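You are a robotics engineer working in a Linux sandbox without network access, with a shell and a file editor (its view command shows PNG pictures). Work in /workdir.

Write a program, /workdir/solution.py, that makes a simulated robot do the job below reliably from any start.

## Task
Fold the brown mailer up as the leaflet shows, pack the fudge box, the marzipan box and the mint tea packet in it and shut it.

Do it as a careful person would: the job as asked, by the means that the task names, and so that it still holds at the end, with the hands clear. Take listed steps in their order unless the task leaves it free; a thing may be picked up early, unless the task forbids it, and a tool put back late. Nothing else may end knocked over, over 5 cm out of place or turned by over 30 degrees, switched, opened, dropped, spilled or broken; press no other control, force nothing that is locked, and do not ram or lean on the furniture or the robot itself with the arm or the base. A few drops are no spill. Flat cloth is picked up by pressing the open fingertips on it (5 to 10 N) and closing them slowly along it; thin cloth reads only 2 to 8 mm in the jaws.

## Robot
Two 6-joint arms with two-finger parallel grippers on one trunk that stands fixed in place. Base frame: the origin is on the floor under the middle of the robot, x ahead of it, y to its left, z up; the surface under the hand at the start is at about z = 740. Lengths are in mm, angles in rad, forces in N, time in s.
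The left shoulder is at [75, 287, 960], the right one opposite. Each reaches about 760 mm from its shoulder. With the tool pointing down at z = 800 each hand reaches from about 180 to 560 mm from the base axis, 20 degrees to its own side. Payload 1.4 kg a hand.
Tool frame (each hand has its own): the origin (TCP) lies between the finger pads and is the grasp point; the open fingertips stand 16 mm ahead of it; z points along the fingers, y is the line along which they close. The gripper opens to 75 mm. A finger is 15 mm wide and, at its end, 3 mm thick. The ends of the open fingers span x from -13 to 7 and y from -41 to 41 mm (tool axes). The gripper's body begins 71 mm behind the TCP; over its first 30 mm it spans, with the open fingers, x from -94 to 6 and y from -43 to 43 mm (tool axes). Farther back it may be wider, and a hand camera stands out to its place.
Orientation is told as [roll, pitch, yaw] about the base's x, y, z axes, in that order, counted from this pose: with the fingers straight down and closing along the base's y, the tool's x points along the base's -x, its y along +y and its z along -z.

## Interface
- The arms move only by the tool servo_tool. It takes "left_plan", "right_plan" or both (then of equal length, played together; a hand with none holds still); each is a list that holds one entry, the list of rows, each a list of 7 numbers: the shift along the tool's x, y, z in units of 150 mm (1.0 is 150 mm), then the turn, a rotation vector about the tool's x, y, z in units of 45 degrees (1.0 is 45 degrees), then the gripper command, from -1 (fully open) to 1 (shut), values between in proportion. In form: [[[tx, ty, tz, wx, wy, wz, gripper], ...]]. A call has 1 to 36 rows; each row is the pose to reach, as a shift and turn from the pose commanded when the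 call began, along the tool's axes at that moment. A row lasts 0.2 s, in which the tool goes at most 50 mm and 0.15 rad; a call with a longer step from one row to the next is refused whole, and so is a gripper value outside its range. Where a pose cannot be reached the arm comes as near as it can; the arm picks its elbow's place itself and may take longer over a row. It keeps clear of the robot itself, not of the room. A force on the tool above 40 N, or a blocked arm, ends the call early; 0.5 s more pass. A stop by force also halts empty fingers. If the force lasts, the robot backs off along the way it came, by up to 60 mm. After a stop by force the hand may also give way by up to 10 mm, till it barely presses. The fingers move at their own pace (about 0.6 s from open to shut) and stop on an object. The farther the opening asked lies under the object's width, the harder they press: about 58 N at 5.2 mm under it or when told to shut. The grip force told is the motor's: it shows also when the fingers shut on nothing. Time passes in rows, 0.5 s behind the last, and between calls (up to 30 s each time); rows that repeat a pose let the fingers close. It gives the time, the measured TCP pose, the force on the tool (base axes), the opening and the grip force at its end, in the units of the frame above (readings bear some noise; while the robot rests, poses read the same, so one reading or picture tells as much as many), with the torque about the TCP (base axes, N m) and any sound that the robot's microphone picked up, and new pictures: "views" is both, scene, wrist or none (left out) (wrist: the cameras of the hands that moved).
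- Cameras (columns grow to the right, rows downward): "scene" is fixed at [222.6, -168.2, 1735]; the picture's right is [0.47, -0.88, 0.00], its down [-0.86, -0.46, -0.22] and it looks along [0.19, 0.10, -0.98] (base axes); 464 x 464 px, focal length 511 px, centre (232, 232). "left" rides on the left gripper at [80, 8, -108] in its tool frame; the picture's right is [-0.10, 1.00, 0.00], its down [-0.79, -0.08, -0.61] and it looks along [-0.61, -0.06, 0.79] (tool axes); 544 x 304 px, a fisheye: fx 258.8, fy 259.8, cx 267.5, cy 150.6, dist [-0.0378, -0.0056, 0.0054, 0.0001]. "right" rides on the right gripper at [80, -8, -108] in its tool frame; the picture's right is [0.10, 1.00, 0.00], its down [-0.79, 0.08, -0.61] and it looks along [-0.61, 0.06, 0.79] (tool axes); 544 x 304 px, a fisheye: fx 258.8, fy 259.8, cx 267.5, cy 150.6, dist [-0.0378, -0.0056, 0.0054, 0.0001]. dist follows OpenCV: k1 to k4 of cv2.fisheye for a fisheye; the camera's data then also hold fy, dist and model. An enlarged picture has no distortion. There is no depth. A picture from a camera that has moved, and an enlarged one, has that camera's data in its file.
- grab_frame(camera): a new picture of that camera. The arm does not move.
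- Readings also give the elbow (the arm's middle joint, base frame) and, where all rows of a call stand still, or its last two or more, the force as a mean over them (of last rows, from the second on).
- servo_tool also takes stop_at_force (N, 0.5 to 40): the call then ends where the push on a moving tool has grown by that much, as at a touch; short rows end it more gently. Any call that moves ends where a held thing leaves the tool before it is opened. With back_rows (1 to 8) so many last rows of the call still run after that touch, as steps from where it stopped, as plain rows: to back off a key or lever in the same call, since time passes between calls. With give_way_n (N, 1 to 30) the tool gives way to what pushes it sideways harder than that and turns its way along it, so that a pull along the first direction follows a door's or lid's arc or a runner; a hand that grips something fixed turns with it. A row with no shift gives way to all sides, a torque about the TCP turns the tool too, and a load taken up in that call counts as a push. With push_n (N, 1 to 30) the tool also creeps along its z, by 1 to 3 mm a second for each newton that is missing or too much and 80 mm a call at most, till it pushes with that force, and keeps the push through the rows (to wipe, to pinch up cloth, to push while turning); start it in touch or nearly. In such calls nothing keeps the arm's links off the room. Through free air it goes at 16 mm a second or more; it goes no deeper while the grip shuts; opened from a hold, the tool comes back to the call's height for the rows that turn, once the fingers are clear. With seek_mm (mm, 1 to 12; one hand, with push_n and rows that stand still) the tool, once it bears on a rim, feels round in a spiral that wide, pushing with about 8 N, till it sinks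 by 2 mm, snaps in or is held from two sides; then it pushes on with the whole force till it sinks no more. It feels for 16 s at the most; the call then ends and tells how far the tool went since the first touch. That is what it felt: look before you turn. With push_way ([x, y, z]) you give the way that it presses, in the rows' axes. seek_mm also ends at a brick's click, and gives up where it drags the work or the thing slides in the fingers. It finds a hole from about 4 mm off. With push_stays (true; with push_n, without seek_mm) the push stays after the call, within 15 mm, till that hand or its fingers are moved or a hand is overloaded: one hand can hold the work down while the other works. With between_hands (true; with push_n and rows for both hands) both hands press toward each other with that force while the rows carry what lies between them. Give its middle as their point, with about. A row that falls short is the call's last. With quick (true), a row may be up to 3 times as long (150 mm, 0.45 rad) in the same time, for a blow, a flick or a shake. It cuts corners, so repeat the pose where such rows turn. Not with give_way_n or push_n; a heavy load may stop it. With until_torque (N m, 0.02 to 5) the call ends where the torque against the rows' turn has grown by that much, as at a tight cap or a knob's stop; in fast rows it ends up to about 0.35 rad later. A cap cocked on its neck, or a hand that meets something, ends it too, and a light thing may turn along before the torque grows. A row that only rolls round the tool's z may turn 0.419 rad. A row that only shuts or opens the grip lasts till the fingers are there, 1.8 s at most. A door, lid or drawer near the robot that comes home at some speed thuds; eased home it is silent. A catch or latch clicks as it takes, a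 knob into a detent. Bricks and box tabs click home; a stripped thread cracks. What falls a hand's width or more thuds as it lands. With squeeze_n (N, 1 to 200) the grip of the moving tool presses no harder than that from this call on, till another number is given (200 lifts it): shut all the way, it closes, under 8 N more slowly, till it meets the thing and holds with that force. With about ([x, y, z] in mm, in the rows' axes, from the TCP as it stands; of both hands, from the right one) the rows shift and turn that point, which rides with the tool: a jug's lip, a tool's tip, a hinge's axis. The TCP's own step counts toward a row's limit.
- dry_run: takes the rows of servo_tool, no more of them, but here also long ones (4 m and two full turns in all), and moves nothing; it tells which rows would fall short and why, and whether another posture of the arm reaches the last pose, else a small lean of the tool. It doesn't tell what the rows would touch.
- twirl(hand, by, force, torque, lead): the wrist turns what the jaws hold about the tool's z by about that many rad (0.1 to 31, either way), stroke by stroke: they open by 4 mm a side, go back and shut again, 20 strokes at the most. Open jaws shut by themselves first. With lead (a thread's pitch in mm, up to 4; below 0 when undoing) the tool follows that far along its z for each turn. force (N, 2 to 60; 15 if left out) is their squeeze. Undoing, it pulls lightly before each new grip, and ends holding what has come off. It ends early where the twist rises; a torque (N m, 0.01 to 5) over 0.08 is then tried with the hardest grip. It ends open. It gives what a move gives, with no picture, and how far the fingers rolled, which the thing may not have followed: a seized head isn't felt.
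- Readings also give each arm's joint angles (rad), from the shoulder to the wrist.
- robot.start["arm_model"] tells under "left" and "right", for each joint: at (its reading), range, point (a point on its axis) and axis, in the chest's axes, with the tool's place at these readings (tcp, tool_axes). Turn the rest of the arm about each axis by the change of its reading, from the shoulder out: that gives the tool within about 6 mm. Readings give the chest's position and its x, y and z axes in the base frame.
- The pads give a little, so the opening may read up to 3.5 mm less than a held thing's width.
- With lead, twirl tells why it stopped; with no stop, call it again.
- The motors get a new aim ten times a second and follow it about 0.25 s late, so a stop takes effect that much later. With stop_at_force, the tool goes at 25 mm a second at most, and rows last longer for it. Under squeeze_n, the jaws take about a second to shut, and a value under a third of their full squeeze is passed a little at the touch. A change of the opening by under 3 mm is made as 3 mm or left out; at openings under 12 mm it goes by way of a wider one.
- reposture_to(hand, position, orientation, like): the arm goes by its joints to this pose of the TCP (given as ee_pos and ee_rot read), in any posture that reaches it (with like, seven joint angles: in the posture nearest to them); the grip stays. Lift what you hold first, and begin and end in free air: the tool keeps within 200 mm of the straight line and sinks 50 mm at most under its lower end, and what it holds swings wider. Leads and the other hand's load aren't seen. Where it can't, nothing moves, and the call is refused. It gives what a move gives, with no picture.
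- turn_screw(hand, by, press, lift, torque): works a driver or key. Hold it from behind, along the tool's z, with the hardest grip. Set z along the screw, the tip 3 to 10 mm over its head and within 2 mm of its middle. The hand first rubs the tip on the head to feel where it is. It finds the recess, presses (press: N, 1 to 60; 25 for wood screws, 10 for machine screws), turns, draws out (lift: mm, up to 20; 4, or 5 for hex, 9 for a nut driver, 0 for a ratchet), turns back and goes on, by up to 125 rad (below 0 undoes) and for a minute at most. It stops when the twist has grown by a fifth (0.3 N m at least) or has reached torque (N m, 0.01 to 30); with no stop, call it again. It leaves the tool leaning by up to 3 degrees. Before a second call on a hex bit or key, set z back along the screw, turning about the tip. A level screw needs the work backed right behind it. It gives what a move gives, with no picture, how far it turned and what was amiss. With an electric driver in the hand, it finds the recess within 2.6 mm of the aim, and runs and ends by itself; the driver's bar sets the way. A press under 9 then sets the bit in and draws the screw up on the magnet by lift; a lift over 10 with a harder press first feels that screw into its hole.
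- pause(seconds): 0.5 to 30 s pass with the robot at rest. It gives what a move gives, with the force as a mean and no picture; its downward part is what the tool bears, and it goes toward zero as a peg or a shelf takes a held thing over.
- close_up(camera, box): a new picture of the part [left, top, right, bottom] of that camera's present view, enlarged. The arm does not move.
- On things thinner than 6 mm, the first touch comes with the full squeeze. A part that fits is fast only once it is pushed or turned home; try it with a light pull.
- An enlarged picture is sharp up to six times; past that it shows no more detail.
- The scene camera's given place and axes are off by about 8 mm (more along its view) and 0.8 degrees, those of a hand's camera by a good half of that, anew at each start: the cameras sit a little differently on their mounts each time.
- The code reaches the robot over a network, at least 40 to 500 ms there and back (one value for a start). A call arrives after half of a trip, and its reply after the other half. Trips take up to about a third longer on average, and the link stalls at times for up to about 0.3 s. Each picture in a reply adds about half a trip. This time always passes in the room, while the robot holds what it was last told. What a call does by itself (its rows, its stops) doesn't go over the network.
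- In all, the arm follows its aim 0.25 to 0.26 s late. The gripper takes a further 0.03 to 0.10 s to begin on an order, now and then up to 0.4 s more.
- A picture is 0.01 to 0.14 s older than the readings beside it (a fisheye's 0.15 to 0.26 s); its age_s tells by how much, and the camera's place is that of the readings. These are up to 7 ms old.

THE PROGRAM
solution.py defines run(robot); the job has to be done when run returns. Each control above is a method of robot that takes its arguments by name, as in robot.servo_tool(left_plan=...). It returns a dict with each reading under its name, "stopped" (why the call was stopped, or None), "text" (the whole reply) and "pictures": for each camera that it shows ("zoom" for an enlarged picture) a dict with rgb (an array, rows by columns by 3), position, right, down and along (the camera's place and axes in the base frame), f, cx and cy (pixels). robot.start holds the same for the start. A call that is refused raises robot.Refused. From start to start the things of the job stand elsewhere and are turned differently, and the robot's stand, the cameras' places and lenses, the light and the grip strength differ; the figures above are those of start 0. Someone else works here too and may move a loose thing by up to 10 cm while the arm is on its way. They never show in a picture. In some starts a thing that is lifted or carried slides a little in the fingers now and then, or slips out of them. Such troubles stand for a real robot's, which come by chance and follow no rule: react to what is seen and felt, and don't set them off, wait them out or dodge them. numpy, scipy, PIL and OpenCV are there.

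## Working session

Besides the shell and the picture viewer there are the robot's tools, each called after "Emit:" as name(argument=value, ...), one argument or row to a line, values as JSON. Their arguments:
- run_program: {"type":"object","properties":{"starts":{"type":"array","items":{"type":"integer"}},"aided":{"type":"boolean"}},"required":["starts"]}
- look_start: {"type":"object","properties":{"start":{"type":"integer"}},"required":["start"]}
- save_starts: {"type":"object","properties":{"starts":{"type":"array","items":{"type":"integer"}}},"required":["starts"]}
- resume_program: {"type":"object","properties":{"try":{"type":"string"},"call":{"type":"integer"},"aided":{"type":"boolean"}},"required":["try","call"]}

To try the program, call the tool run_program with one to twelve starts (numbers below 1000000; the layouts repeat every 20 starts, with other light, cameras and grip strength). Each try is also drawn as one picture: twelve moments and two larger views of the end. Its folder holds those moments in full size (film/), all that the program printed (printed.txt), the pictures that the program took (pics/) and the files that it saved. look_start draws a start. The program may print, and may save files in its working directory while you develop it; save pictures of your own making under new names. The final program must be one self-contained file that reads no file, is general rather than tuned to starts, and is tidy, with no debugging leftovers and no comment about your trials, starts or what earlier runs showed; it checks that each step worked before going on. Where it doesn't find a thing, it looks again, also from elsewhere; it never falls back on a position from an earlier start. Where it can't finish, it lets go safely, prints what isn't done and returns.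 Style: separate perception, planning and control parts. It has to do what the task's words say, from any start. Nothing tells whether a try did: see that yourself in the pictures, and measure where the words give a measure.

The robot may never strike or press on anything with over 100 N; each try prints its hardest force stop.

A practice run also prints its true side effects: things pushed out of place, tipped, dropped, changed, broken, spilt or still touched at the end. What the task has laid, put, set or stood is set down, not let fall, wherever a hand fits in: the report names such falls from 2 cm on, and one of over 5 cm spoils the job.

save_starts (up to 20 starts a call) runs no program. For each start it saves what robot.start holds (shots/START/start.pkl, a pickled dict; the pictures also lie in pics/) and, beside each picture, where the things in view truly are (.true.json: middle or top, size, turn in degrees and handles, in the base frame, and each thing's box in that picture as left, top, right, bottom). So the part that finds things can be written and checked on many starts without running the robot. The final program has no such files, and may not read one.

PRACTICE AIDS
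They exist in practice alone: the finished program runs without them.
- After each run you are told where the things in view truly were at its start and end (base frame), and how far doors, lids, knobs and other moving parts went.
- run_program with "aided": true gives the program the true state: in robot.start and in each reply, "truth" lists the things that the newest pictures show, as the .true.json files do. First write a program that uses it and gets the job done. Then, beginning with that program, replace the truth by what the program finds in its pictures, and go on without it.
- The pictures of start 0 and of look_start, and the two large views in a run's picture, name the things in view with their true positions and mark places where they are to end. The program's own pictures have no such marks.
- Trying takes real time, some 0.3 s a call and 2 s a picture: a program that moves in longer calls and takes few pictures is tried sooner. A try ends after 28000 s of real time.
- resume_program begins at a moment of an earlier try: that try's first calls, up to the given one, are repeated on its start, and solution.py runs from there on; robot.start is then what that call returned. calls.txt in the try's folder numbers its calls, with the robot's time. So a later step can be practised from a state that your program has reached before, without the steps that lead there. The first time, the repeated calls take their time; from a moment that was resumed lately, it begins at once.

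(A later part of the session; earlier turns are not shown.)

```bash
cd /workdir; cat src/f_plan.py
```

```text
# ---------------------------------------------------------------- planning: keys
# Keys are planned in the mailer's axes for the left hand and the left side. The right hand gets their mirror image.

OPEN = 75.0
MIRROR = np.diag([1.0, -1.0, 1.0, 1.0])
BACK_EAR, FRONT_EAR = "left back ear", "left front ear"
TRAY = {"back": 90}


class Key:
    """A pose of the tool, its opening, and the force and moment (N m) that it is to exert there."""

    def __init__(self, t, width, force=(0, 0, 0), at=None, moment=(0, 0, 0)):
        self.t, self.width = t, width
        self.force, self.moment = vec(*force), vec(*moment)
        self.at = apply(t, TIP) if at is None else vec(*at)

    def moved(self, motion):
        matrix = motion[:3, :3]
        return Key(motion @ self.t, self.width, matrix @ self.force, apply(motion, self.at), matrix @ self.moment)

    def off(self, u=0, v=0, z=0, back=0, width=None):
        """The key without its load, shifted, drawn back along the fingers, or with another opening."""
        return Key(shift(u, v, z) @ self.t @ shift(0, 0, -back), self.width if width is None else width)

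    def on_side(self, side):
        if side == "left":
            return self
        flip = vec(1, -1, 1)
        return Key(MIRROR @ self.t @ MIRROR, self.width, flip * self.force, flip * self.at, -flip * self.moment)


def attitude(yaw, near, out):
    """Fingers down and turned by yaw; then the hand leans towards the robot and to the left."""
    up = unit(vec(-np.tan(np.radians(near)), np.tan(np.radians(out)), 1))
    axis = np.cross(UP, up)
    return rotation(axis / np.sinc(np.arccos(up[2]) / np.pi)) @ rotation(UP * np.radians(yaw)) @ FINGERS_DOWN


def leaning(near, out):
    """Fingers that close along v, leaning towards the robot and then rolled to the left."""
    return rotation(-X * np.radians(out)) @ rotation(-Y * np.radians(near)) @ FINGERS_DOWN


def key_at(point, matrix, width, tool_point=TIP, force=(0, 0, 0)):
    """The key that puts a point of the tool at a point and exerts a force there."""
    return Key(pose(matrix, vec(*point) - matrix @ tool_point), width, force, point)


def low_corner(matrix, y):
    """The lower corner of a fingertip."""
    return vec(6 if matrix[2, 0] < 0 else -7, y, 16)


def spot(name, angles, u, v, z=0):
    return apply(folded(name, angles), (u, v, z))


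def carried(grip, name, angles):
    """For a tool pose that grips a panel at some angles: the tool's pose as a function of the angles."""
    relative = inverse(folded(name, angles)) @ grip
    return lambda new_angles: folded(name, new_angles) @ relative


# ---------------------------------------------------------------- planning: looking

def lookout(yaw, near, out, place):
    return Key(pose(attitude(yaw, near, out), place), OPEN)


REST = lookout(-10, 0, 15, (-40, 215, 190))
OTHER_LOOKOUTS = [lookout(-90, 0, 24, (0, 185, 230)), lookout(-20, 15, 15, (10, 215, 260))]
CALIBRATION_LOOKOUTS = [lookout(10, 32, 10, (80, 130, 130)), lookout(-60, 20, 40, (30, 130, 110)),
                        lookout(-90, 0, 12, (10, 130, 150)), lookout(25, 5, 35, (-30, 170, 110)), REST]
LID_LOOKOUT = lookout(-90, 0, 42, (-30, 145, 95))
TRAY_LOOKOUT = lookout(0, 12, 0, (-35, 8, 140))
ITEM_LOOKOUTS = [lookout(0, 12, 0, (60, 260, 190)), lookout(0, 30, 0, (140, 190, 170)),
                 lookout(0, 0, 0, (-70, 300, 200)), lookout(30, 15, 0, (60, 330, 190))]


# ---------------------------------------------------------------- planning: the flat blank

def slide_key(z, press=0):
    """Both open fingertips over the middle of the base."""
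    return key_at((0, 0, z), FINGERS_DOWN, OPEN, force=-press * UP)


def press_key(place, z, press=0):
    """Both open fingertips on the blank, to pin it."""
    return key_at((*place, CARD + z), attitude(-90, 0, 28), 60, (6, 0, 16), -press * UP)


def ear_key(angle, yaw, lean, depth, push, lift):
    """The outer finger's pad against the edge or the underside of the back ear."""
    frame, matrix = folded(BACK_EAR, {BACK_EAR: angle}), attitude(yaw, 10, lean)
    along, normal = frame[:3, 1], frame[:3, 2]
    tip = apply(frame, (86, 144, 0)) + depth * (matrix[:, 2] if matrix[:, 2] @ normal < 0 else -along)
    return key_at(tip, matrix, 40, low_corner(matrix, 20), lift * normal - push * along)


def ear_lift():
    """The pad rubs the flat ear's edge up off the table."""
    return [ear_key(*row) for row in ((0, 12, 9, 0, 11, 0), (4, 12, 9, 0, 11, 0.5), (8, 12, 9, 0, 11, 1),
                                      (12, 11, 10, 0, 11, 1), (16, 10, 12, 0, 11, 1), (20, 9, 15, 0, 11, 1.5),
                                      (25, 7, 20, 0, 10, 1.5), (30, 5, 25, 0, 9, 2), (37, 3, 30, 0, 8, 2.5),
                                      (45, 0, 33, 0, 7, 3), (52, 0, 33, 0, 6, 3))]


def ear_sweep(angle, top):
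    """The finger gets under the raised ear and sweeps it far over, since it springs back."""
    depth = min((54 * sin(angle) - 3) / cos(30), 20)
    rows = [(37, 32, depth, 4, 1.5), (50, 33, depth, 3, 2), (62, 30, 14, 1, 2), (75, 26, 15, 0, 2), (90, 22, 16, 0, 2.5),
            (110, 18, 16, 0, 3), (130, 15, 16, 0, 3), (top, 15, 16, 0, 3.5)]
    rows = [(angle, 30, depth, 0, 0), (angle + 5, 30, depth, 3, 0.5)] + [row for row in rows if row[0] > angle + 10]
    return [ear_key(a, 0, *rest) for a, *rest in rows]


# ---------------------------------------------------------------- planning: front and back walls

EAR_PAD = vec(-4, 0, 5)


def ear_grip(angles, u):
    """The jaws round the raised back ear, which is the handle for the back wall."""
    spin = min(angles["back"] - angles["base"], 44)
    t = tool_pose(vec(u, EAR_V + 42, CARD / 2), vec(-sin(spin), -cos(spin), 0), -UP, EAR_PAD)
    return Key(folded(BACK_EAR, angles) @ t, 30)


def back_wall_key(grip, wall, press, pull, limit):
    """The hand that holds the ear at an angle of the back wall; past a limit the ear turns in the pads."""
    place = apply(grip({"back": wall, BACK_EAR: 89}), EAR_PAD)
    matrix = grip({"back": min(wall, limit), BACK_EAR: 89})[:3, :3]
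    return Key(pose(matrix, place - matrix @ EAR_PAD), 0, (-pull, 0, -press), place)


def lid_down_key(wall, gap=0):
    """Shut fingertips on the lid's inside: they lay it on the table, which tips the base up."""
    return key_at(spot("back", {"back": wall}, 160, 40, CARD + gap), attitude(0, 22, 0), 0)


def front_grip(tilt, wall, width, v=35, depth=32, spin=20):
    """The jaws round the front wall."""
    t = tool_pose(vec(-BASE_U - depth, v, CARD / 2), vec(cos(spin), -sin(spin), 0), UP)
    return Key(folded("front", {"base": tilt, "front": wall}) @ t, width)


def front_wall_key(tilt, wall, moment, press=None):
    """The hand folds the front wall, and bears down on the crease so that the base stays on its back edge."""
    press = moment * 1000 / (2 * BASE_U) if press is None else press
    return Key(front_grip(tilt, wall, 0).t, 0, -press * UP, spot("base", {"base": tilt}, -BASE_U, 35), moment * Y)


def front_ear_sweep(angle, top):
    """Shut fingertips push the front ear round, far past the right angle."""
    hinge, keys = vec(-61, EAR_V, 30), []
    for a in [angle - 24] + [a for a in (0, 25, 50, 75, 100, 115, 128) if angle - 5 < a < top - 8] + [top]:
        along, normal = vec(sin(a), cos(a), 0), vec(cos(a), -sin(a), 0)
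        tip = hinge + along * 46 - normal * np.interp(a, (0, 25, 100, 146), (11, 16, 8, 6)) + UP * np.interp(a, (0, 90), (-3, 2))
        keys.append(key_at(tip, attitude(-90, 0, np.interp(a, (25, 120), (20, 42))), 0, force=normal * max(a, 0) / 38))
    return keys


# ---------------------------------------------------------------- planning: rolling a side wall

def roll_key(v, z, out, width, near, push, u):
    return key_at((u, v, z), leaning(near, out), width, (0, width / 2, 16), -push * Y)


def straddle_key(z, out, width, near, u):
    """The outer finger props the outer wall while the inner finger folds the inner wall down."""
    matrix, outer = leaning(near, out), vec(u, 96, z)
    inner = outer - matrix[:, 1] * width
    lever = (inner - (0, 88, 66))[1:]
    fold = np.degrees(np.arctan2(-lever[0], lever[1])) % 360
    folding = (280 + 1.2 * fold) / max(np.hypot(*lever), 20) * vec(0, -cos(fold), -sin(fold))
    at = outer if out > 3 else vec(u, 96, 62)
    propping = max(0, (480 - np.cross(inner - (0, BASE_V, 0), folding)[0]) / at[2] + 1.5)
    return Key(key_at(outer, matrix, width, (0, width / 2, 16)).t, width, folding - propping * Y, at,
               np.cross(inner - at, folding) / 1000)


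def roll_sweep():
    """From under the side's edge to the outer wall standing upright between the fingers."""
    return [roll_key(*row) for row in ((212, 22, 50, 0, 8, 0, 30), (196, 48, 48, 0, 12, 1, 30), (182, 62, 48, 15, 20, 2, 25),
                                       (160, 62, 48, 46, 28, 3, 15), (135, 56, 48, 60, 32, 4, 10),
                                       (114, 52, 48, 60, 34, 5, 8))]


def roll_over():
    return [straddle_key(*row) for row in ((48, 48, 58, 36, 8), (50, 35, 46, 38, 10), (52, 18, 35, 41, 12),
                                           (48, 6, 29, 44, 14), (36, 0, 25, 47, 18), (22, 0, 23, 47, 22))]


def clamp_key(z, press=0, width=0, push=0):
    """The jaws round the rolled wall; the palm can press its top strip down."""
    return Key(roll_key(90, z, 0, 0, 47, 0, 22).t, width, (0, -push, -press), (-45, 90, 67))


def holder_key(t, at, press, moment, tilt=0, push=0, prop=0):
    """The hand that holds the mailer down; it can tilt it about its own side, which lifts the other side."""
    return Key(turn(X, -tilt, (0, BASE_V, 0)) @ t, 0, (0, -push, -press), at, (prop, -moment, 0))


# ---------------------------------------------------------------- planning: the items

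CARRY_Z, GATE_U, GATE_V = 30.0, -25.0, 205.0
PACKING_PITCH, FETCHING_PITCHES = 18.0, (18.0, 6.0, -6.0, -18.0, 36.0)
SLOTS = {"fudge box": 49.0, "mint tea packet": -50.0, "marzipan box": 0.0}
TRAY_RIM = Shape(np.eye(4), [0 if name in ("base", "lid", "flap") or "wing" in name else 90 for name in NAMES]).rim[::2]


def hand_beside(box, place):
    return "left" if place[1, 3] > box[1, 3] else "right"


def item_grip(pitch):
    """The tool's pose on an item, whose origin is the middle of its underside."""
    return tool_pose(vec(-np.clip(pitch, -18, 18), 0, 7), vec(sin(pitch), 0, -cos(pitch)), Y, (0, 0, 12))


class Carriage:
    """A grip on an item and the item's poses on its way, judged by the arm's reach and the hand's clearance."""

    def __init__(self, arm, pitch, route, obstacles):
        self.grip, self.route = item_grip(pitch), route
        tools = [blend(a, b, part) @ self.grip for a, b in zip(route[1:], route[2:]) for part in np.linspace(0, 1, 6)]
        room = min(arm.room(t) for t in tools[::2] + tools[-1:])
        gap = min(hand_gap(t, obstacles) for t in tools + [shift(z * UP) @ tools[0] for z in (-CARRY_Z, 50, 100)])
        self.feasible = room > -0.1 and gap > 10
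        self.merit = (self.feasible + min(room, 0.05) + min(gap, 22) / 200 - abs(pitch - PACKING_PITCH) / 1000
                      - abs(yaw_of(inverse(route[0]) @ route[-1])) / 5000)


def best_carriage(arm, place, goal, obstacles, pitches=(PACKING_PITCH,)):
    """The best way to take an item by either end and bring it, low over the table, to above a goal."""
    carriages = []
    for start in (place, place @ turn(UP, 180)):
        lifted, high = (shift(CARRY_Z * UP) @ t for t in (start, goal))
        (x, y, z), (goal_x, goal_y, _) = lifted[:3, 3], high[:3, 3]
        vias = [pose(t[:3, :3], position) for t, position in
                ((high, (x, y, z)), (lifted, (goal_x, goal_y, z)), (lifted, (x, goal_y, z)), (high, (x, goal_y, z)))]
        carriages += [Carriage(arm, pitch, [start, lifted, via, high], obstacles)
                      for via in [blend(lifted, high, 0.5)] + vias for pitch in pitches]
    return max(carriages, key=lambda carriage: carriage.merit)


def packing_carriage(arms, place, tray):
    """The hand on an item's side, and how it brings the item to the gate beside the tray."""
    hand = hand_beside(tray, place)
    return hand, best_carriage(arms[hand], place, tray @ shift(GATE_U, SIDE[hand] * GATE_V, 0), apply(tray, TRAY_RIM))


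def free_slot(name, spans):
    """Where across the tray an item goes, given the spans of those in it, and how high the floor is there."""
    def room(v):
        return min([max(low - v, v - high) - ITEMS[name][1] / 2 for low, high in spans] + [8])

    v = max(np.arange(-50.0, 51), key=lambda v: room(v) - abs(v - SLOTS[name]) / 200)
    return (v, 0.0) if room(v) > 0 else (0.0, ITEMS[name][2])


def footprint(name, place, margin=0.0):
    half = ITEMS[name][:2] / 2 + margin
    return apply(place, [(a * half[0], b * half[1], 0) for a, b in ((1, 1), (-1, 1), (-1, -1), (1, -1))])


def overlapping(a, b):
    return cv2.intersectConvexConvex(*(cv2.convexHull(np.float32(p)[:, :2].copy()) for p in (a, b)))[0] > 0


def work_areas(box, goal):
    """What the blank sweeps on its way to a goal, and where the fingers work beside it there."""
    flat = [np.c_[panel.outline, 0 * panel.outline[:, 0]] for panel in PANELS.values()]
    areas = [np.vstack([apply(blend(box, goal, part), corners) for part in (0, 0.5, 1)]) for corners in flat]
    for u_range, v in (((70, 120), 185), ((15, 55), 240)):
        areas.append(apply(goal, [(u, s * v, 0) for u in u_range for s in (1, -1)]))
    return areas


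def in_the_way(name, place, areas):
    return any(overlapping(footprint(name, place, 8), area) for area in areas)


def free_spots(name, items, box, areas):
    """Places on an item's side of the mailer where it is clear of some areas and of the others, the nearest first."""
    here = items[name]
    others = [footprint(other, place, 12) for other, place in items.items() if other != name]
    side = np.sign(apply(inverse(box), here[:3, 3])[1])
    spots = [box @ shift(u, side * v, 0) for u in range(10, 211, 25) for v in (210, 235, 260, 285)]
    spots = [spot for spot in spots if not in_the_way(name, spot, areas)
             and not any(overlapping(footprint(name, spot, 12), other) for other in others)]
    return sorted(spots, key=lambda spot: distance(spot, here) + 2 * abs(apply(inverse(box), spot[:3, 3])[1]))


# ---------------------------------------------------------------- planning: flap, wings and lid

def flap_grip(lid, flap, width=0, moment=0, push=0):
    """The jaws round the tuck flap."""
    angles = {**TRAY, "lid": lid, "flap": flap}
    t = folded("flap", angles) @ tool_pose(vec(FLAP_U + 27, 35, CARD / 2), vec(-cos(40), -sin(40), 0), -UP)
    return Key(t, width, -folded("lid", angles)[:3, 2] * push, spot("lid", angles, FLAP_U, 35, CARD / 2), -moment * Y)


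def wing_key(lid, wing, width, push, gap=0):
    """The front finger's tip on the outside of the wing; the rear finger props the lid."""
    frame, matrix = folded("left wing", {**TRAY, "lid": lid, "left wing": wing}), attitude(90, 0, 58)
    corner = low_corner(matrix, -np.sign(matrix[0, 1]) * width / 2)
    return key_at(apply(frame, (178, WING_V + 40, -gap)), matrix, width, corner, frame[:3, 2] * push)


def wing_sweep(lid, angle):
    rows = ((25, 52, 5, 9), (55, 56, 6, 12), (80, 58, 5, 8), (100, 54, 5, 3), (118, 46, 5, 0), (135, 36, 4, 0),
            (150, 26, 2, 0), (160, 13, 0, 0))
    return [wing_key(lid, angle, 54, 0, gap) for gap in (25, 5)] + [
        wing_key(lid + yielded, a, width, push) for a, width, push, yielded in rows if a > angle + 5]


FLAP_REACH, LID_REACH = 35.0, 70.0


def corner_hand(near):
    return rotation(-Y * np.radians(near)) @ attitude(-90, 0, 35)


def corner_moments(lid, flap, rest):
    """The moments (N mm) with which flap and lid spring back."""
    return np.clip(11.5 * (flap - rest), 0, 170 + 3 * flap), np.clip(14 * lid, 0, 200 + 3 * lid)


def tuck_key(lid, flap, rest, gap=0):
    """The front finger bends the flap and so draws the lid down."""
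    angles = {**TRAY, "lid": lid, "flap": flap}
    front = spot("flap", angles, FLAP_U + FLAP_REACH, 8, -gap)
    levers = [front - spot("lid", angles, FLAP_U, 8, CARD / 2), front - (BASE_U, 8, 64.5)]
    push, lift = np.linalg.solve([(-lever[2], lever[0]) for lever in levers], corner_moments(lid, flap, rest))
    return key_at(front, corner_hand(0), 66, (6, -33, 16), (min(push, 8) / 2, 0, lift))


def pinch_key(lid, flap, rest, slack=0):
    """The fingertips pinch the corner of flap and lid: the front one bends the flap in, the rear one lowers the lid."""
    angles = {**TRAY, "lid": lid, "flap": flap}
    front, rear = spot("flap", angles, FLAP_U + FLAP_REACH, 8), spot("lid", angles, LID_U + LID_REACH, 8)
    span, (flap_moment, lid_moment) = rear - front, corner_moments(lid, flap, rest)
    bending = flap_moment / FLAP_REACH
    lowering = max(0, lid_moment - bending * (FLAP_REACH + (FLAP_U - LID_U) * cos(flap))) / LID_REACH
    bending, lowering = bending * folded("flap", angles)[:3, 2], lowering * folded("lid", angles)[:3, 2]
    width = np.linalg.norm(span) + slack
    t = key_at(front, corner_hand(max(np.degrees(np.arctan2(span[2], span[0])), 4)), width, (6, -width / 2, 16)).t
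    return Key(t, width, bending + lowering, front, np.cross(span, lowering) / 1000)


def backstop_key(gap, push=0):
    """Shut fingertips behind the back wall."""
    matrix = attitude(-32, -14, 55)
    return key_at((BASE_U + CARD / 2 + gap, -6, 48), matrix, 0, (6, 0, 16), -push * X)


def lid_key(lid, press, near=-4, width=OPEN, push=0):
    """The rear finger's tip on the lid."""
    point = spot("lid", {**TRAY, "lid": lid}, LID_U + LID_REACH, 8)
    return key_at(point, corner_hand(near), width, (6, width / 2, 16), (push, 0, -press))
```

```bash
cd /workdir; cat src/g_control.py src/h_job.py
```

```text
# ---------------------------------------------------------------- control: the arms

SAG = vec(0, 0, 2)


class Control:
    """Turns key poses into rows for the servo tool and keeps the latest readings."""

    def __init__(self, robot):
        self.robot, self.reading = robot, robot.start
        self.arms = {hand: Arm(robot.start, hand) for hand in SIDE}
        self.errors = {hand: ArmError(arm, hand) for hand, arm in self.arms.items()}
        self.aim = {hand: self.measured(hand) for hand in SIDE}
        self.opening = {hand: self.width(hand) for hand in SIDE}

    def measured(self, hand):
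        matrix = Rotation.from_euler("xyz", self.reading[hand + "_ee_rot"]).as_matrix() @ FINGERS_DOWN
        return pose(matrix, self.reading[hand + "_ee_pos"])

    def tool(self, hand):
        """Where the tool truly is."""
        return self.errors[hand].true_pose(self.measured(hand))

    def width(self, hand):
        return self.reading[hand + "_width"]

    def force(self, hand):
        return vec(*self.reading[hand + "_wrist_force"])

    def resync(self, hand):
        """In free air the hand rests near its command: what lies beyond the joints' friction is a lost count."""
        here, aim = self.measured(hand), self.aim[hand]
        off = here[:3, 3] + SAG - aim[:3, 3]
        twist = rotvec_of(here @ inverse(aim))
        self.aim[hand] = pose(rotation(twist - np.clip(twist, -0.012, 0.012)) @ aim[:3, :3],
                              aim[:3, 3] + off - np.clip(off, -1.5, 1.5))

    def between(self, stations, step):
        """Rows that lead from the present aim through the stations, none longer than a step."""
        rows = {hand: [(self.aim[hand], self.opening[hand])] for hand in stations}
        for index in range(max(len(way) for way in stations.values())):
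            goals = {hand: way[min(index, len(way) - 1)] for hand, way in stations.items()}
            ways = [inverse(rows[hand][-1][0]) @ goal for hand, (goal, _) in goals.items()]
            count = int(np.ceil(max(max(np.linalg.norm(way[:3, 3]) / step, np.linalg.norm(rotvec_of(way)) / 0.13, 1)
                                    for way in ways) - 1e-6))
            for hand, (goal, width) in goals.items():
                origin = rows[hand][-1][0]
                rows[hand] += [(blend(origin, goal, (k + 1) / count), width) for k in range(count)]
        return {hand: way[1:] for hand, way in rows.items()}

    def command(self, hand, key):
        arm, error = self.arms[hand], self.errors[hand]
        return arm.eased(key.t, lambda t: arm.loaded(error.read_pose(t), key.force, key.at, key.moment))

    def rows(self, plans, step, hold):
        """The poses and openings, row by row and all within reach, that lead each hand through its keys."""
        rows = self.between({hand: [(self.command(hand, key), key.width) for key in keys] for hand, keys in plans.items()}, step)
        rows = self.between({hand: [(self.arms[hand].eased(t, margin=REACH_MARGIN / 3), width) for t, width in way]
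                             for hand, way in rows.items()}, step)
        return {hand: way + way[-1:] * hold for hand, way in rows.items()}

    def call(self, rows, **options):
        for hand, way in rows.items():
            ways = [(inverse(self.aim[hand]) @ t, width) for t, width in way]
            options[hand + "_plan"] = [[[*(t[:3, 3] / 150), *(rotvec_of(t) / (np.pi / 4)), 1 - 2 * width / OPEN]
                                        for t, width in ways]]
            if "push_n" in options:
                options["push_way"] = list(self.aim[hand][:3, :3].T @ -UP)
        self.reading = self.robot.servo_tool(**options)
        for hand, way in rows.items():
            self.aim[hand], self.opening[hand] = way[-1]
        short = [hand for hand in rows if any(name.startswith(hand + " hand out of") for name in self.reading)]
        for hand in SIDE if self.reading["stopped"] else short:
            self.aim[hand] = self.measured(hand)
        return not (self.reading["stopped"] or short)

    def move(self, plans, step=30.0, hold=1, views="none", free=False, through_slips=True, **options):
        """Leads the hands through their keys; tells whether they got to the end."""
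        rows = self.rows(plans, step, hold)
        standing = {hand: [(self.aim[hand], self.opening[hand])] for hand in SIDE if hand not in plans}
        while any(rows.values()):
            last = all(len(way) <= 36 for way in rows.values())
            if self.call({hand: way[:36] for hand, way in rows.items()}, views=views if last else "none", **options):
                rows = {hand: way[36:] for hand, way in rows.items()}
                continue
            slip = re.search(r"row (\d+).*left the tool", self.reading["stopped"] or "")
            if not (slip and through_slips):
                return False
            rows = self.between({**standing, **{hand: way[int(slip[1]) - 1:] for hand, way in rows.items()}}, step)
        for hand in plans if free else ():
            self.resync(hand)
        return True

    def pause(self, seconds):
        self.reading = self.robot.pause(seconds=seconds)

    def picture(self, hand):
        """The picture that came with the latest readings, or else a new one."""
        pictures = self.reading.get("pictures", {})
        return (pictures if hand in pictures else self.robot.grab_frame(camera=hand)["pictures"])[hand]


# ---------------------------------------------------------------- control: hands and eyes at the mailer

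WORK_X, FLAT_X, OVERFOLD_X = 365.0, (325.0, 345.0), 300.0
WORK_Y = (-60.0, 120.0)
HOLDS_CARD = 1.0


class Hindered(Exception):
    """An attempt has to be broken off; it may be made again."""


class Unfinished(Exception):
    """A step cannot be done."""


def named(side, angles):
    """Crease angles planned for the left side under their names for a side, and the other way round."""
    if side == "left":
        return dict(angles)
    return {re.sub("left|right", lambda word: OTHER[word[0]], name): angle for name, angle in angles.items()}


class Bench:
    """Moves the hands in the mailer's axes and looks at the mailer."""

    def __init__(self, robot):
        self.control = Control(robot)
        self.sight = Sight(self.control.errors)
        self.frame, self.home = on_table(WORK_X, 0, 0), None
        self.resting, self.locked = set(), set()

    @property
    def angles(self):
        return self.sight.belief.angles

    def near_hand(self):
        return "left" if self.frame[1, 3] > 0 else "right"

    def tool(self, hand):
        """The tool's pose in the mailer's axes, as the left hand would have it."""
        t = inverse(self.frame) @ self.control.tool(hand)
        return t if hand == "left" else MIRROR @ t @ MIRROR

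    def move(self, plans, **options):
        """Leads the hands through keys in the base's axes."""
        self.resting -= set(plans)
        if not self.control.move(plans, **options):
            raise Hindered(self.control.reading["stopped"] or "a pose is out of reach")

    def go_both(self, plans, **options):
        self.move({hand: [key.on_side(hand).moved(self.frame) for key in keys] for hand, keys in plans.items()}, **options)

    def go(self, hand, *keys, **options):
        self.go_both({hand: keys}, **options)

    def approach(self, hand, *keys):
        """Goes through free air to the last key and checks from there that the mailer lies as expected."""
        self.go(hand, *keys, step=40, hold=2, free=True, views="wrist")
        self.glance([hand])

    def grasp(self, hand, key, back=55):
        """Takes the card that a key's open jaws surround, coming along the fingers."""
        self.approach(hand, key.off(back=back + 65), key.off(back=back))
        self.go(hand, key, step=15)
        self.go(hand, key.off(width=0), hold=4, squeeze_n=200)
        self.check_hold(hand)

    def bear_down(self, hand, key):
        """Nears a pressing key from just above it and then feels for its force."""
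        eased = key.moved(shift(3 * UP))
        self.go(hand, eased, step=5)
        self.go(hand, eased, hold=4, push_n=-key.force[2])

    def check_hold(self, hand):
        if self.control.width(hand) < HOLDS_CARD:
            raise Hindered(f"the {hand} hand holds no card")

    def let_go(self, hand, width=34, back=70):
        key = Key(self.tool(hand), self.control.opening[hand])
        self.go(hand, key, key.off(width=width), key.off(width=width), key.off(back=back, width=width), free=True)

    def rest(self, *hands, views="none"):
        """Takes the hands up and out to where they overlook the mailer; one after the other if need be."""
        def go_out(movers):
            plans = {}
            for hand in movers:
                here = Key(self.tool(hand), self.control.opening[hand])
                plans[hand] = [here.off(v=25, z=np.clip(150 - here.t[2, 3], 0, None)), REST][hand in self.resting:]
            self.go_both(plans, step=45, hold=2, free=True, views=views)
            self.resting |= set(movers)

        try:
            go_out(hands)
        except Hindered:
            for hand in sorted(hands, key=lambda hand: -self.tool(hand)[2, 3]):
                go_out([hand])

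    def get_clear(self):
        """Lets go of whatever the hands touch and draws them back."""
        for hand in set(SIDE) - self.resting:
            self.control.resync(hand)
            try:
                self.let_go(hand, min(OPEN, self.control.width(hand) + 24))
            except Hindered:
                pass

    def shots(self, hands):
        return [self.sight.shot(hand, self.control.picture(hand), self.control.measured(hand)) for hand in hands]

    def shots_from(self, lookout):
        self.go_both({hand: [lookout] for hand in SIDE}, step=45, hold=2, free=True, views="wrist")
        return self.shots(SIDE)

    def follow_belief(self):
        box = self.sight.belief.box
        self.frame = shift(box[:3, 3]) @ turn(UP, yaw_of(box))

    def glance(self, hands, slide=3.0):
        prior = self.sight.belief.assuming(self.folded_creases(), 2, slide=slide)
        fit = self.sight.refine(self.shots(hands), prior)
        if fit.against > 12 and fit.share < 0.45:
            raise Hindered("the mailer is not where it was")
        self.follow_belief()

    def folded_creases(self):
        return {name: angle for name, angle in self.angles.items() if abs(angle) > 5 and name not in self.locked}

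    def lock(self, angles):
        self.locked |= set(angles)
        self.sight.adopt(self.sight.belief.knowing(angles))

    def survey(self, outcomes=({},), measure=(), slide=8.0):
        """Finds out which outcome came about and where the mailer is; looks from elsewhere while that is unclear."""
        self.rest(*SIDE, views="wrist")
        shots = self.shots(SIDE)
        before = self.sight.belief.assuming(self.folded_creases(), 3, slide=slide)
        priors = [before.assuming(outcome) for outcome in outcomes]
        for lookout in [None] + OTHER_LOOKOUTS:
            shots += self.shots_from(lookout) if lookout else []
            best, *rivals = self.sight.ranked(shots, priors)
            rivals = [rival for rival in rivals if any(abs(rival.angles[name] - best.angles[name]) > 8 for name in measure)]
            if (best.share > GOOD_SHARE and all(best.doubt(name) < 3.5 for name in measure)
                    and all(rival.score < best.score - 6 for rival in rivals)):
                break
        if not self.resting:
            self.rest(*SIDE)
        if best.share < 0.55:
            raise Unfinished("the mailer cannot be made out")
        self.sight.adopt(best)
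        self.follow_belief()

    def calibrate(self):
        """Finds the blank, and learns from views of it how the hands and their cameras truly lie."""
        control, sight, seen = self.control, self.sight, []

        def note():
            for hand in SIDE:
                seen.append((hand, control.picture(hand), control.measured(hand)))
                sight.learn_camera(*seen[-1], control.width(hand))
            return [sight.shot(*view) for view in seen[-2:]]

        for lookout in [None, REST] + OTHER_LOOKOUTS:
            if lookout:
                self.shots_from(lookout)
            if sight.find_blank(note()):
                break
        else:
            raise Unfinished("the blank was not found")
        self.frame = on_table(*np.clip(sight.belief.box[:2, 3], (330, -90), (370, 130)), 0)
        for lookout in [REST] + CALIBRATION_LOOKOUTS:
            self.shots_from(lookout)
            note()
        self.resting = set(SIDE)
        shots = [sight.shot(*view) for view in seen]
        sight.adopt(Belief.at_start(sight.belief.box).assuming(slide=10))
        for pair in zip(shots[::2], shots[1::2]):
            if sight.refine(pair, sight.belief).share <= GOOD_SHARE:
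                sight.refine(pair, sight.belief.searched(pair))
        self.follow_belief()
        sight.spot_items(shots, ITEMS)
```

```bash
cd /workdir; cat src/i_steps.py
```

```text
# ---------------------------------------------------------------- control: the job's steps

ROLLED = {"back ear": 90, "front ear": 90, "outer": 90, "top": 84, "inner": 96}


def each(crease, *angles, **others):
    """Outcomes that differ in one crease's angle."""
    return [{crease: angle, **others} for angle in angles]


class Job(Bench):
    """The steps of the job. Each is attempted, checked by sight and attempted again if need be."""

    def __init__(self, robot):
        super().__init__(robot)
        self.packed = {}

    def achieve(self, what, done, attempt, outcomes=lambda: [{}], measure=(), tries=5):
        for _ in range(tries):
            if done():
                return
            try:
                (self.square_up if self.has_strayed() else attempt)()
            except Hindered as trouble:
                print(f"{what}: {trouble}")
                self.get_clear()
            self.survey(outcomes(), measure)
        if not done():
            raise Unfinished(what)

    def lies_at(self, goal, slack=12.0):
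        off = inverse(goal) @ self.frame
        return np.hypot(*off[:2, 3]) < slack and abs(yaw_of(off)) < slack / 3

    def toward(self, hand, x=None, y=None):
        """The motion, in a hand's planning axes, that brings the mailer square to a place."""
        here = self.frame[:3, 3]
        motion = inverse(self.frame) @ on_table(here[0] if x is None else x, here[1] if y is None else y, 0)
        return motion if hand == "left" else MIRROR @ motion @ MIRROR

    def shifted(self, hand, motion):
        motion = motion if hand == "left" else MIRROR @ motion @ MIRROR
        self.frame = self.frame @ motion
        self.home = None if self.home is None else self.frame
        self.sight.adopt(self.sight.belief.assuming(box=self.sight.belief.box @ motion, slide=4))

    def has_strayed(self):
        return self.home is not None and not self.lies_at(self.home, 36) and self.angles["lid"] < 20

    def square_up(self):
        if self.angles["front"] < 60:
            return self.slide_blank(self.home)
        hand = self.near_hand()
        self.hold_front_wall(hand, self.angles["front"], 3, self.home[1, 3])
        self.let_go(hand)

    # -- room to work

    def make_room(self):
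        goal = on_table(np.clip(self.frame[0, 3], *FLAT_X), np.clip(self.frame[1, 3], *WORK_Y), 0)
        self.find_items(ITEMS)
        for name in ITEMS:
            self.put_aside(name, goal)
        self.achieve("sliding the blank square", lambda: self.lies_at(goal), lambda: self.slide_blank(goal))
        self.home = goal

    def slide_blank(self, goal):
        hand, press = self.near_hand(), 8
        self.approach(hand, slide_key(130), slide_key(70))
        self.go(hand, slide_key(12), step=20)
        self.bear_down(hand, slide_key(CARD, press))
        t, motion = self.tool(hand), self.toward(hand, *goal[:2, 3])
        way, yaw = motion[:3, 3] / max(np.linalg.norm(motion[:3, 3]), 10), np.clip(yaw_of(motion), -4, 4)
        beyond, force = shift(8 * way + 3 * UP) @ motion @ turn(UP, yaw), 0.5 * press * way - press * UP
        self.go(hand, *(Key(blend(shift(3 * UP), beyond, part) @ t, OPEN, force) for part in (0.05, 1)), step=10, push_n=press)
        self.shifted(hand, motion)
        self.go(hand, slide_key(10), slide_key(70), free=True)

    # -- ears, back wall and front wall

    def fold_back_ear(self, hand):
        ear = f"{hand} back ear"
        self.achieve(f"folding the {ear}", lambda: self.angles[ear] > 76, lambda: self.work_back_ear(hand),
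                     lambda: each(ear, 0, 12, 25, 45, 65, 85), [ear], tries=7)

    def pin(self, hand, place):
        self.approach(hand, press_key(place, 120).off(v=30), press_key(place, 60))
        self.go(hand, press_key(place, 10), press_key(place, 3, 3), step=12)
        self.bear_down(hand, press_key(place, 0, 22))

    def unpin(self, hand, place):
        self.go(hand, press_key(place, 5), press_key(place, 50).off(v=10), free=True)

    def work_back_ear(self, hand):
        angle = self.angles[f"{hand} back ear"]
        self.pin(OTHER[hand], (75, 60))
        if angle < 11:
            self.lift_back_ear(hand)
        else:
            self.sweep_back_ear(hand, angle)
        self.unpin(OTHER[hand], (75, 60))

    def lift_back_ear(self, hand):
        keys = ear_lift()
        start = keys[0]

        def beside(v, z, force):
            return Key(start.off(v=v, z=z).t, start.width, force, start.at)

        def contact():
            return apply(self.tool(hand) @ inverse(start.t), start.at) - start.at

        self.approach(hand, start.off(v=30, z=120), start.off(v=10, z=50))
        self.go(hand, start.off(v=10, z=10), step=20)
        self.go(hand, beside(10, -1, -4 * UP), step=5)
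        table = contact()[2] + 0.12 * (self.control.force(hand)[2] - 3)
        self.go(hand, beside(3, table, -5 * UP), beside(0, table, (0, -11, -7)), step=6)
        keys = [key.moved(shift(0, contact()[1], table)) for key in keys]
        self.go(hand, *keys, step=10, hold=10)
        self.go(hand, keys[-3].off(v=8), keys[-3].off(v=35, z=10), keys[-3].off(v=45, z=70), step=15, free=True)

    def sweep_back_ear(self, hand, angle):
        keys = ear_sweep(angle, 148)
        self.approach(hand, keys[0].off(v=40, z=120), keys[0].off(v=22, z=45))
        self.go(hand, keys[0].off(v=20), keys[0], step=8)
        self.go(hand, *keys[1:], step=10, hold=25)
        self.go(hand, keys[-3], keys[-4].off(v=18), keys[-4].off(v=45, z=70), free=True)

    def fold_back_wall(self):
        def outcomes():
            return each("back", 0, 20, 32, 45, base=0) + [{"back": a, "base": a} for a in (15, 28, 42)]

        self.achieve("raising the back wall", lambda: self.angles["back"] > 33, self.raise_back_wall, outcomes, ["back"])

    def take_back_ear(self, hand, u):
        self.grasp(hand, ear_grip(named(hand, self.angles), u), back=50)
        return carried(self.tool(hand), BACK_EAR, named(hand, self.angles))

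    def raise_back_wall(self):
        """One hand pins the base while the other pulls the wall up by its ear."""
        holder, wall = self.near_hand(), self.angles["back"]
        hand, limit = OTHER[holder], min(wall, 44) + 30
        self.pin(holder, (0, 30))
        self.sight.adopt(self.sight.belief.assuming({"base": 0}, 1))
        grip = self.take_back_ear(hand, 83)
        turning = [back_wall_key(grip, *row, limit) for row in ((wall + 15, 0, 4), (limit, 4, 7))]
        self.go(hand, *turning, step=6)
        self.check_hold(hand)
        pulls = [(angle, pull) for angle, pull in ((36, 13), (46, 15), (58, 14), (70, 12), (84, 9)) if angle > limit]
        self.go(hand, *(back_wall_key(grip, angle, 10, pull, limit) for angle, pull in pulls), step=4, hold=6,
                squeeze_n=26, push_n=10)
        self.control.pause(5)
        self.go(hand, back_wall_key(grip, 70, 3, 0, limit), back_wall_key(grip, 52, 0, 0, limit - 15), step=8)
        self.let_go(hand)
        self.unpin(holder, (0, 30))

    def fold_front_wall(self):
        def outcomes():
            back = self.angles["back"]
            return each("front", 0, 30, 55, 70, 83, base=0) + each("front", 0, 20, base=back)

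        self.achieve("folding the front wall", lambda: self.angles["front"] > 78, self.work_front_wall, outcomes,
                     ["front", "base"], tries=7)

    def work_front_wall(self):
        hand, tilt, wall, back = self.near_hand(), self.angles["base"], self.angles["front"], self.angles["back"]
        if tilt + wall < 30:
            self.approach(hand, lid_down_key(back, 30).off(u=-20, z=60), lid_down_key(back, 25))
            self.go(hand, *(lid_down_key(angle) for angle in np.linspace(back, 6, 4)), step=10)
            self.go(hand, lid_down_key(6).off(z=130), free=True)
            return
        self.grasp(hand, front_grip(tilt, wall, 45), back=60)
        raising = [(0.85 * tilt, 25, 0.2), (0.55 * tilt, 48, 0.35), (3 + 0.1 * tilt, 72, 0.5)]
        self.go(hand, *(front_wall_key(*row) for row in raising + [(2, 100, 0.6)] if row[1] > wall), step=15)
        self.check_hold(hand)
        self.shifted(hand, self.toward(hand, OVERFOLD_X))
        self.go(hand, front_wall_key(2, 118, 0.7), front_wall_key(0, 130, 0.75), front_wall_key(0, 144, 0.85), hold=28)
        self.check_hold(hand)
        self.go(hand, front_wall_key(1, 120, 0.5))
        self.shifted(hand, self.toward(hand, WORK_X))
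        self.go(hand, front_wall_key(2, 105, 0.3), front_wall_key(1, 86, 0))
        self.let_go(hand)

    def hold_front_wall(self, hand, wall, press, y=None):
        """Grips the front wall, sets the mailer square and bears down on it."""
        self.grasp(hand, front_grip(0, self.angles["front"], 36, 28, 28, 28))
        t = carried(self.tool(hand), "front", self.angles)({"front": wall})
        self.shifted(hand, self.toward(hand, WORK_X, y))
        self.go(hand, Key(t, 0).off(z=3), step=15)
        self.bear_down(hand, Key(t, 0, -press * UP, (-BASE_U, 28, 0)))
        self.check_hold(hand)

    def fold_front_ear(self, hand):
        ear = f"{hand} front ear"
        self.achieve(f"folding the {ear}", lambda: self.angles[ear] > 76, lambda: self.sweep_front_ear(hand),
                     lambda: each(ear, 0, 30, 55, 70, 85), [ear])

    def sweep_front_ear(self, hand):
        keys = front_ear_sweep(self.angles[f"{hand} front ear"], 136)
        self.hold_front_wall(OTHER[hand], 85, 22)
        self.approach(hand, keys[0].off(back=130, width=OPEN), keys[0].off(back=70, width=OPEN))
        self.go(hand, keys[0].off(back=60), keys[0], step=20)
        self.go(hand, *keys[1:], step=12, hold=25)
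        self.check_hold(OTHER[hand])
        clear = front_ear_sweep(60, 146)[0]
        self.go(hand, keys[-2], front_ear_sweep(100, 146)[0], clear, clear.off(v=30, z=70), step=15, free=True)
        self.let_go(OTHER[hand])

    # -- side walls

    def is_rolled(self, side):
        return self.angles[f"{side} outer"] > 80 and self.angles[f"{side} top"] + self.angles[f"{side} inner"] > 165

    def side_outcomes(self, side):
        rolled = {"back": 90, "front": 89, **{f"left {part}": angle for part, angle in ROLLED.items()}}
        sprung = [{"left outer": outer, "left top": top, "left inner": inner}
                  for outer, top, inner in ((0, 0, 0), (20, 5, 5), (45, 10, 5), (45, 45, 25), (48, 50, 50))]
        return [named(side, outcome) for outcome in [rolled] + sprung]

    def roll_side(self, hand):
        self.achieve(f"rolling the {hand} wall", lambda: self.is_rolled(hand), lambda: self.roll(hand),
                     lambda: self.side_outcomes(hand), [f"{hand} outer"])
        self.lock({f"{hand} {part}": angle for part, angle in ROLLED.items()})
        if self.is_rolled(OTHER[hand]):
            self.lock({"base": 0, "front": 89.5, "back": 90})

    def hold_back_wall(self, hand):
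        """Grips a back ear and holds the back wall upright; returns the holder's keys."""
        wall = self.angles["back"]
        grip = self.take_back_ear(hand, 94)
        rows = [(wall + 3, 6, 1), (60, 11, 3), (72, 15, 4), (84, 19, 4), (90, 23, 2)]
        self.go(hand, *(back_wall_key(grip, *row, min(wall, 44) + 40) for row in rows if row[0] > wall), step=5, hold=4)
        self.check_hold(hand)
        t = carried(self.tool(hand), BACK_EAR, {"back": 92.3, BACK_EAR: 89})({"back": 86, BACK_EAR: 89})
        return lambda **tilting: holder_key(t, (BASE_U, 85, 0), 20, 0.6, **tilting)

    def hold_side_wall(self, hand):
        """Grips a rolled wall; returns the holder's keys."""
        key = clamp_key(17, width=40)
        self.approach(hand, key.off(z=150), key.off(z=75))
        self.go(hand, key, step=15)
        self.go(hand, key.off(width=0), hold=4, squeeze_n=200)
        self.check_hold(hand)
        t = self.tool(hand)
        return lambda **tilting: holder_key(t, (10, 85, 0), 18, 0, **tilting)

    def roll(self, hand):
        holder, sweep = OTHER[hand], roll_sweep()
        if self.angles["back"] - self.angles["base"] < 30:
            return self.raise_back_wall()
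        holding = self.hold_side_wall(holder) if self.is_rolled(holder) else self.hold_back_wall(holder)
        self.go(hand, sweep[0].off(v=45, z=100), sweep[0].off(v=33), step=40, free=True)
        self.go(holder, holding(tilt=9))
        self.go(hand, sweep[0], step=12)
        self.go(holder, holding(push=4, prop=0.9))
        self.check_hold(holder)
        self.go(hand, *sweep[1:], step=12)
        self.check_hold(holder)
        self.go(hand, *roll_over(), step=10)
        self.go(hand, clamp_key(22, width=16, push=5), clamp_key(22, push=3), hold=5)
        self.go(hand, clamp_key(22), hold=3, squeeze_n=12)
        for z, press in ((16, 8), (13, 16), (12, 22), (11, 27), (9, 30)):
            self.go(hand, clamp_key(z, press), step=4, hold=2)
            if "heard" in self.control.reading:
                break
        self.go(hand, clamp_key(17), hold=3, squeeze_n=200)
        self.let_go(hand, 30, 90)
        self.let_go(holder, 30, 90)

    # -- the items

    def find_items(self, names):
        """Looks about for items that have not been seen."""
        for lookout in ITEM_LOOKOUTS:
            missing = [name for name in names if name not in self.sight.items]
            if missing:
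                self.sight.spot_items(self.shots_from(lookout), missing)
        if not self.resting:
            self.rest(*SIDE)
        for name in set(names) - set(self.sight.items):
            raise Unfinished(f"the {name} was not found")

    def place_of(self, name):
        self.find_items([name])
        return self.sight.items[name]

    def fetch(self, name, hand, carriage):
        """Takes an item after a close look at it and brings it along its route."""
        seen, expected = self.sight.items, carriage.route[0]
        if OTHER[hand] not in self.resting:
            self.rest(OTHER[hand])
        del seen[name]
        above = Key(expected @ carriage.grip, OPEN)
        self.move({hand: [above.off(z=170), above.off(z=60, back=25)]}, step=45, hold=2, free=True, views="wrist")
        if not self.sight.spot_items(self.shots([hand]), [name]) or distance(seen[name], expected) > 20:
            raise Hindered("it is not where it was")
        place = seen.pop(name)
        place = place @ turn(UP, 180 * (abs(yaw_of(inverse(expected) @ place)) > 90))
        key = Key(place @ carriage.grip, min(OPEN, ITEMS[name][1] + 26))
        self.move({hand: [key.off(z=30), key.off(z=2)]}, step=14)
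        self.move({hand: [key.off(z=2, width=0)]}, hold=5, squeeze_n=10)
        self.carry(name, hand, [key.off(z=CARRY_Z, width=0)], step=15)
        self.carry(name, hand, [Key(t @ carriage.grip, 0) for t in carriage.route[2:]], step=30)

    def carry(self, name, hand, keys, **options):
        """Leads a held item through keys; if it is held up on the way, it is set down where it is."""
        arrived = self.control.move({hand: keys}, through_slips=False, **options)
        if abs(self.control.width(hand) - ITEMS[name][1]) > 6:
            raise Hindered("it is not in the hand")
        if not arrived:
            here = Key(self.control.tool(hand), 0)
            self.control.move({hand: [here.off(z=TABLE_Z + 6 - apply(here.t, TIP)[2])]}, step=8, stop_at_force=14)
            raise Hindered("it was held up on its way")

    def best_move(self, name, box, areas, obstacles):
        """The hand and the carriage that bring an item to the handiest free place; None if there is no such place."""
        place = self.place_of(name)
        hand, spots = hand_beside(box, place), free_spots(name, self.sight.items, box, areas)
        carriages = [best_carriage(self.control.arms[hand], place, spot, obstacles, FETCHING_PITCHES)
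                     for spot in spots[:3] + spots[3::8]]
        return (hand, max(carriages, key=lambda way: way.feasible or way.merit)) if spots else None

    def set_down(self, name, hand, carriage):
        self.fetch(name, hand, carriage)
        spot = shift(-CARRY_Z * UP) @ carriage.route[-1]
        end = Key(spot @ carriage.grip, 0)
        self.carry(name, hand, [end.off(z=2)], step=10)
        self.move({hand: [end.off(z=2, width=ITEMS[name][1] + 16)] * 2 + [end.off(z=90, width=OPEN)]}, free=True)
        self.sight.items[name] = spot

    def put_aside(self, name, goal):
        """Moves an item that is in the way, or that the upright lid would screen."""
        def move():
            place, areas = self.place_of(name), work_areas(self.frame, goal)
            screened = place[0, 3] > WORK_X and not packing_carriage(self.control.arms, place, on_table(WORK_X, goal[1, 3], 0))[1].feasible
            return (screened or in_the_way(name, place, areas)) and self.best_move(name, goal, areas, np.zeros((0, 3)))

        self.achieve(f"putting the {name} aside", lambda: not move(), lambda: self.set_down(name, *move()))

    def pack(self, name):
        hand, carriage = packing_carriage(self.control.arms, self.place_of(name), self.frame)
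        move = not carriage.feasible and self.best_move(name, self.frame, [], apply(self.frame, TRAY_RIM))
        if move and move[1].merit > carriage.merit:
            return self.set_down(name, *move)
        self.fetch(name, hand, carriage)
        side, (v, floor) = SIDE[hand], free_slot(name, self.packed.values())
        roll = 8 * np.sign(v) * (abs(v) > 20)

        def over(u, v, z, roll=0):
            return Key(self.frame @ shift(u, v, CARD + z) @ turn(X, roll) @ carriage.grip, 0)

        self.carry(name, hand, [over(GATE_U, side * 160, CARRY_Z), over(-22, side * 155, 76), over(-15, v, 76), over(0, v, 68)])
        end = over(2, v, floor + 3 + abs(roll) * 0.35, roll)
        self.carry(name, hand, [over(2, v, 35, roll), end], step=12)
        end = end.off(width=ITEMS[name][1] + 6)
        self.move({hand: [end]}, hold=2)
        self.move({hand: [end.off(back=50), end.off(back=110)]}, free=True)

    def is_packed(self, name):
        """Looks into the tray for an item that is not known to lie elsewhere."""
        if name not in self.packed and name not in self.sight.items:
            hand = self.near_hand()
            self.go(hand, TRAY_LOOKOUT, step=45, hold=2, free=True, views="wrist")
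            span = self.sight.span_in_tray(name, self.shots([hand])[0])
            self.packed.update({name: span} if span else {})
            self.rest(hand)
        return name in self.packed

    def pack_items(self):
        for name in sorted(SLOTS, key=lambda item: not packing_carriage(self.control.arms, self.place_of(item), self.frame)[1].feasible):
            self.achieve(f"packing the {name}", lambda: self.is_packed(name), lambda: self.pack(name), tries=7)

    # -- flap, wings and lid

    def fold_flap(self):
        self.achieve("folding the tuck flap", lambda: self.angles["flap"] > 45, self.bend_flap,
                     lambda: [{"lid": 0, "flap": flap} for flap in (0, 30, 55)], ["flap", "lid"])

    def bend_flap(self):
        hand, holder = "left", "right"
        self.hold_front_wall(holder, self.angles["front"], 18, 30)
        self.grasp(hand, flap_grip(self.angles["lid"], self.angles["flap"], 40), back=50)
        self.go(hand, flap_grip(-8, 30, 0, 0.3, 4), flap_grip(-18, 70, 0, 0.4, 6), flap_grip(-30, 100, 0, 0.5, 7), hold=25)
        self.go(hand, flap_grip(-10, 75, 0, 0.2, 1), flap_grip(12, 54, 0, 0, -2))
        self.let_go(hand)
        self.let_go(holder)

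    def fold_wing(self, hand):
        wing = f"{hand} wing"
        self.achieve(f"folding the {wing}", lambda: self.angles[wing] > 93, lambda: self.sweep_wing(hand),
                     lambda: each(wing, 0, 35, 60, 80, 100), [wing])

    def sweep_wing(self, hand):
        self.hold_front_wall(OTHER[hand], self.angles["front"], 18, 30 * SIDE[hand])
        keys = wing_sweep(self.angles["lid"], self.angles[f"{hand} wing"])
        self.go(hand, keys[0].off(v=60, z=130), keys[0].off(v=40), keys[0], free=True)
        self.go(hand, *keys[1:], step=12, hold=25)
        opened = wing_key(self.angles["lid"], 100, 56, 0)
        self.go(hand, keys[-3], opened, opened.off(v=50, z=10), free=True)
        self.let_go(OTHER[hand])

    def is_shut(self):
        """Looks from low beside the mailer, where even a slightly raised lid stands out."""
        if self.angles["lid"] > 76:
            self.go("left", LID_LOOKOUT, step=40, hold=2, free=True, views="wrist")
            self.sight.refine(self.shots(["left"]), self.sight.belief.knowing({"flap": 89}).assuming({"lid": 91}, 4, slide=2))
            self.rest("left")
        return self.angles["lid"] > 84

    def shut_lid(self):
        def outcomes():
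            return [{"lid": lid, "flap": flap} for lid, flap in ((0, 55), (15, 58), (30, 60), (50, 64), (70, 100), (90, 88))]

        self.achieve("shutting the lid", self.is_shut, self.tuck, outcomes, ["lid"])

    def tuck(self):
        hand, stop, lid, flap = "left", "right", self.angles["lid"], self.angles["flap"]
        if lid < 64:
            above = tuck_key(lid, flap, flap, gap=14).off()
            self.approach(hand, above.off(z=60), above)
            rows = [(lid + 2, flap + 4)] + [row for row in ((12, flap + 16), (30, flap + 18), (44, flap + 20)) if row[0] > lid + 2]
            self.go(hand, *(tuck_key(*row, flap) for row in rows), step=10)
            self.go(stop, backstop_key(40).off(v=120, z=120), backstop_key(25).off(z=60), backstop_key(10), free=True)
            self.go(stop, backstop_key(2), step=6)
            keys = [pinch_key(angle, bend, flap, slack) for angle, bend, slack in
                    ((46, 90, 10), (47, 100, 10), (48, 110, 8), (52, 112, 2), (58, 112, 1), (64, 112, 1), (69, 112, 1))]
            keys += [lid_key(70, 8, 20, 56, 6), lid_key(72, 8, 12, 64, 2), lid_key(75, 8, 6)]
            for key in keys:
                self.go_both({hand: [key], stop: [backstop_key(0, max(key.force[0] - 2, 0))]}, step=6, hold=0)
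            self.go(stop, backstop_key(15), backstop_key(25).off(z=70))
            self.rest(stop)
        else:
            self.approach(hand, lid_key(lid, 0).off(z=90), lid_key(lid, 0).off(z=40))
        self.go(hand, lid_key(82, 9, 0), lid_key(90, 10), step=5)
        self.go(hand, lid_key(90, 20), step=5, hold=25)
        self.go(hand, lid_key(88, 0), lid_key(88, 0).off(z=60), step=6, free=True)

    def withdraw(self, refusal):
        try:
            self.get_clear()
            self.rest(*SIDE)
        except (Hindered, refusal) as trouble:
            print(f"The hands could not be drawn back: {trouble}")

    def steps(self):
        return [("find the blank", self.calibrate), ("make room", self.make_room),
                ("fold the left back ear", lambda: self.fold_back_ear("left")),
                ("fold the right back ear", lambda: self.fold_back_ear("right")),
                ("raise the back wall", self.fold_back_wall), ("raise the front wall", self.fold_front_wall),
                ("fold the left front ear", lambda: self.fold_front_ear("left")),
                ("fold the right front ear", lambda: self.fold_front_ear("right")),
                ("roll the first side wall", lambda: self.roll_side(self.near_hand())),
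                ("roll the second side wall", lambda: self.roll_side("right" if self.is_rolled("left") else "left")),
                ("pack the items", self.pack_items), ("fold the tuck flap", self.fold_flap),
                ("fold the right wing", lambda: self.fold_wing("right")),
                ("fold the left wing", lambda: self.fold_wing("left")), ("shut the lid", self.shut_lid)]


def run(robot):
    job = Job(robot)
    steps = job.steps()
    for index, (_, step) in enumerate(steps):
        try:
            step()
        except (Unfinished, Hindered, robot.Refused) as trouble:
            print(f"Giving up ({trouble}). Not done: " + ", ".join(what for what, _ in steps[index:]))
            job.withdraw(robot.Refused)
            return
    print("The mailer is folded, packed and shut.")
```

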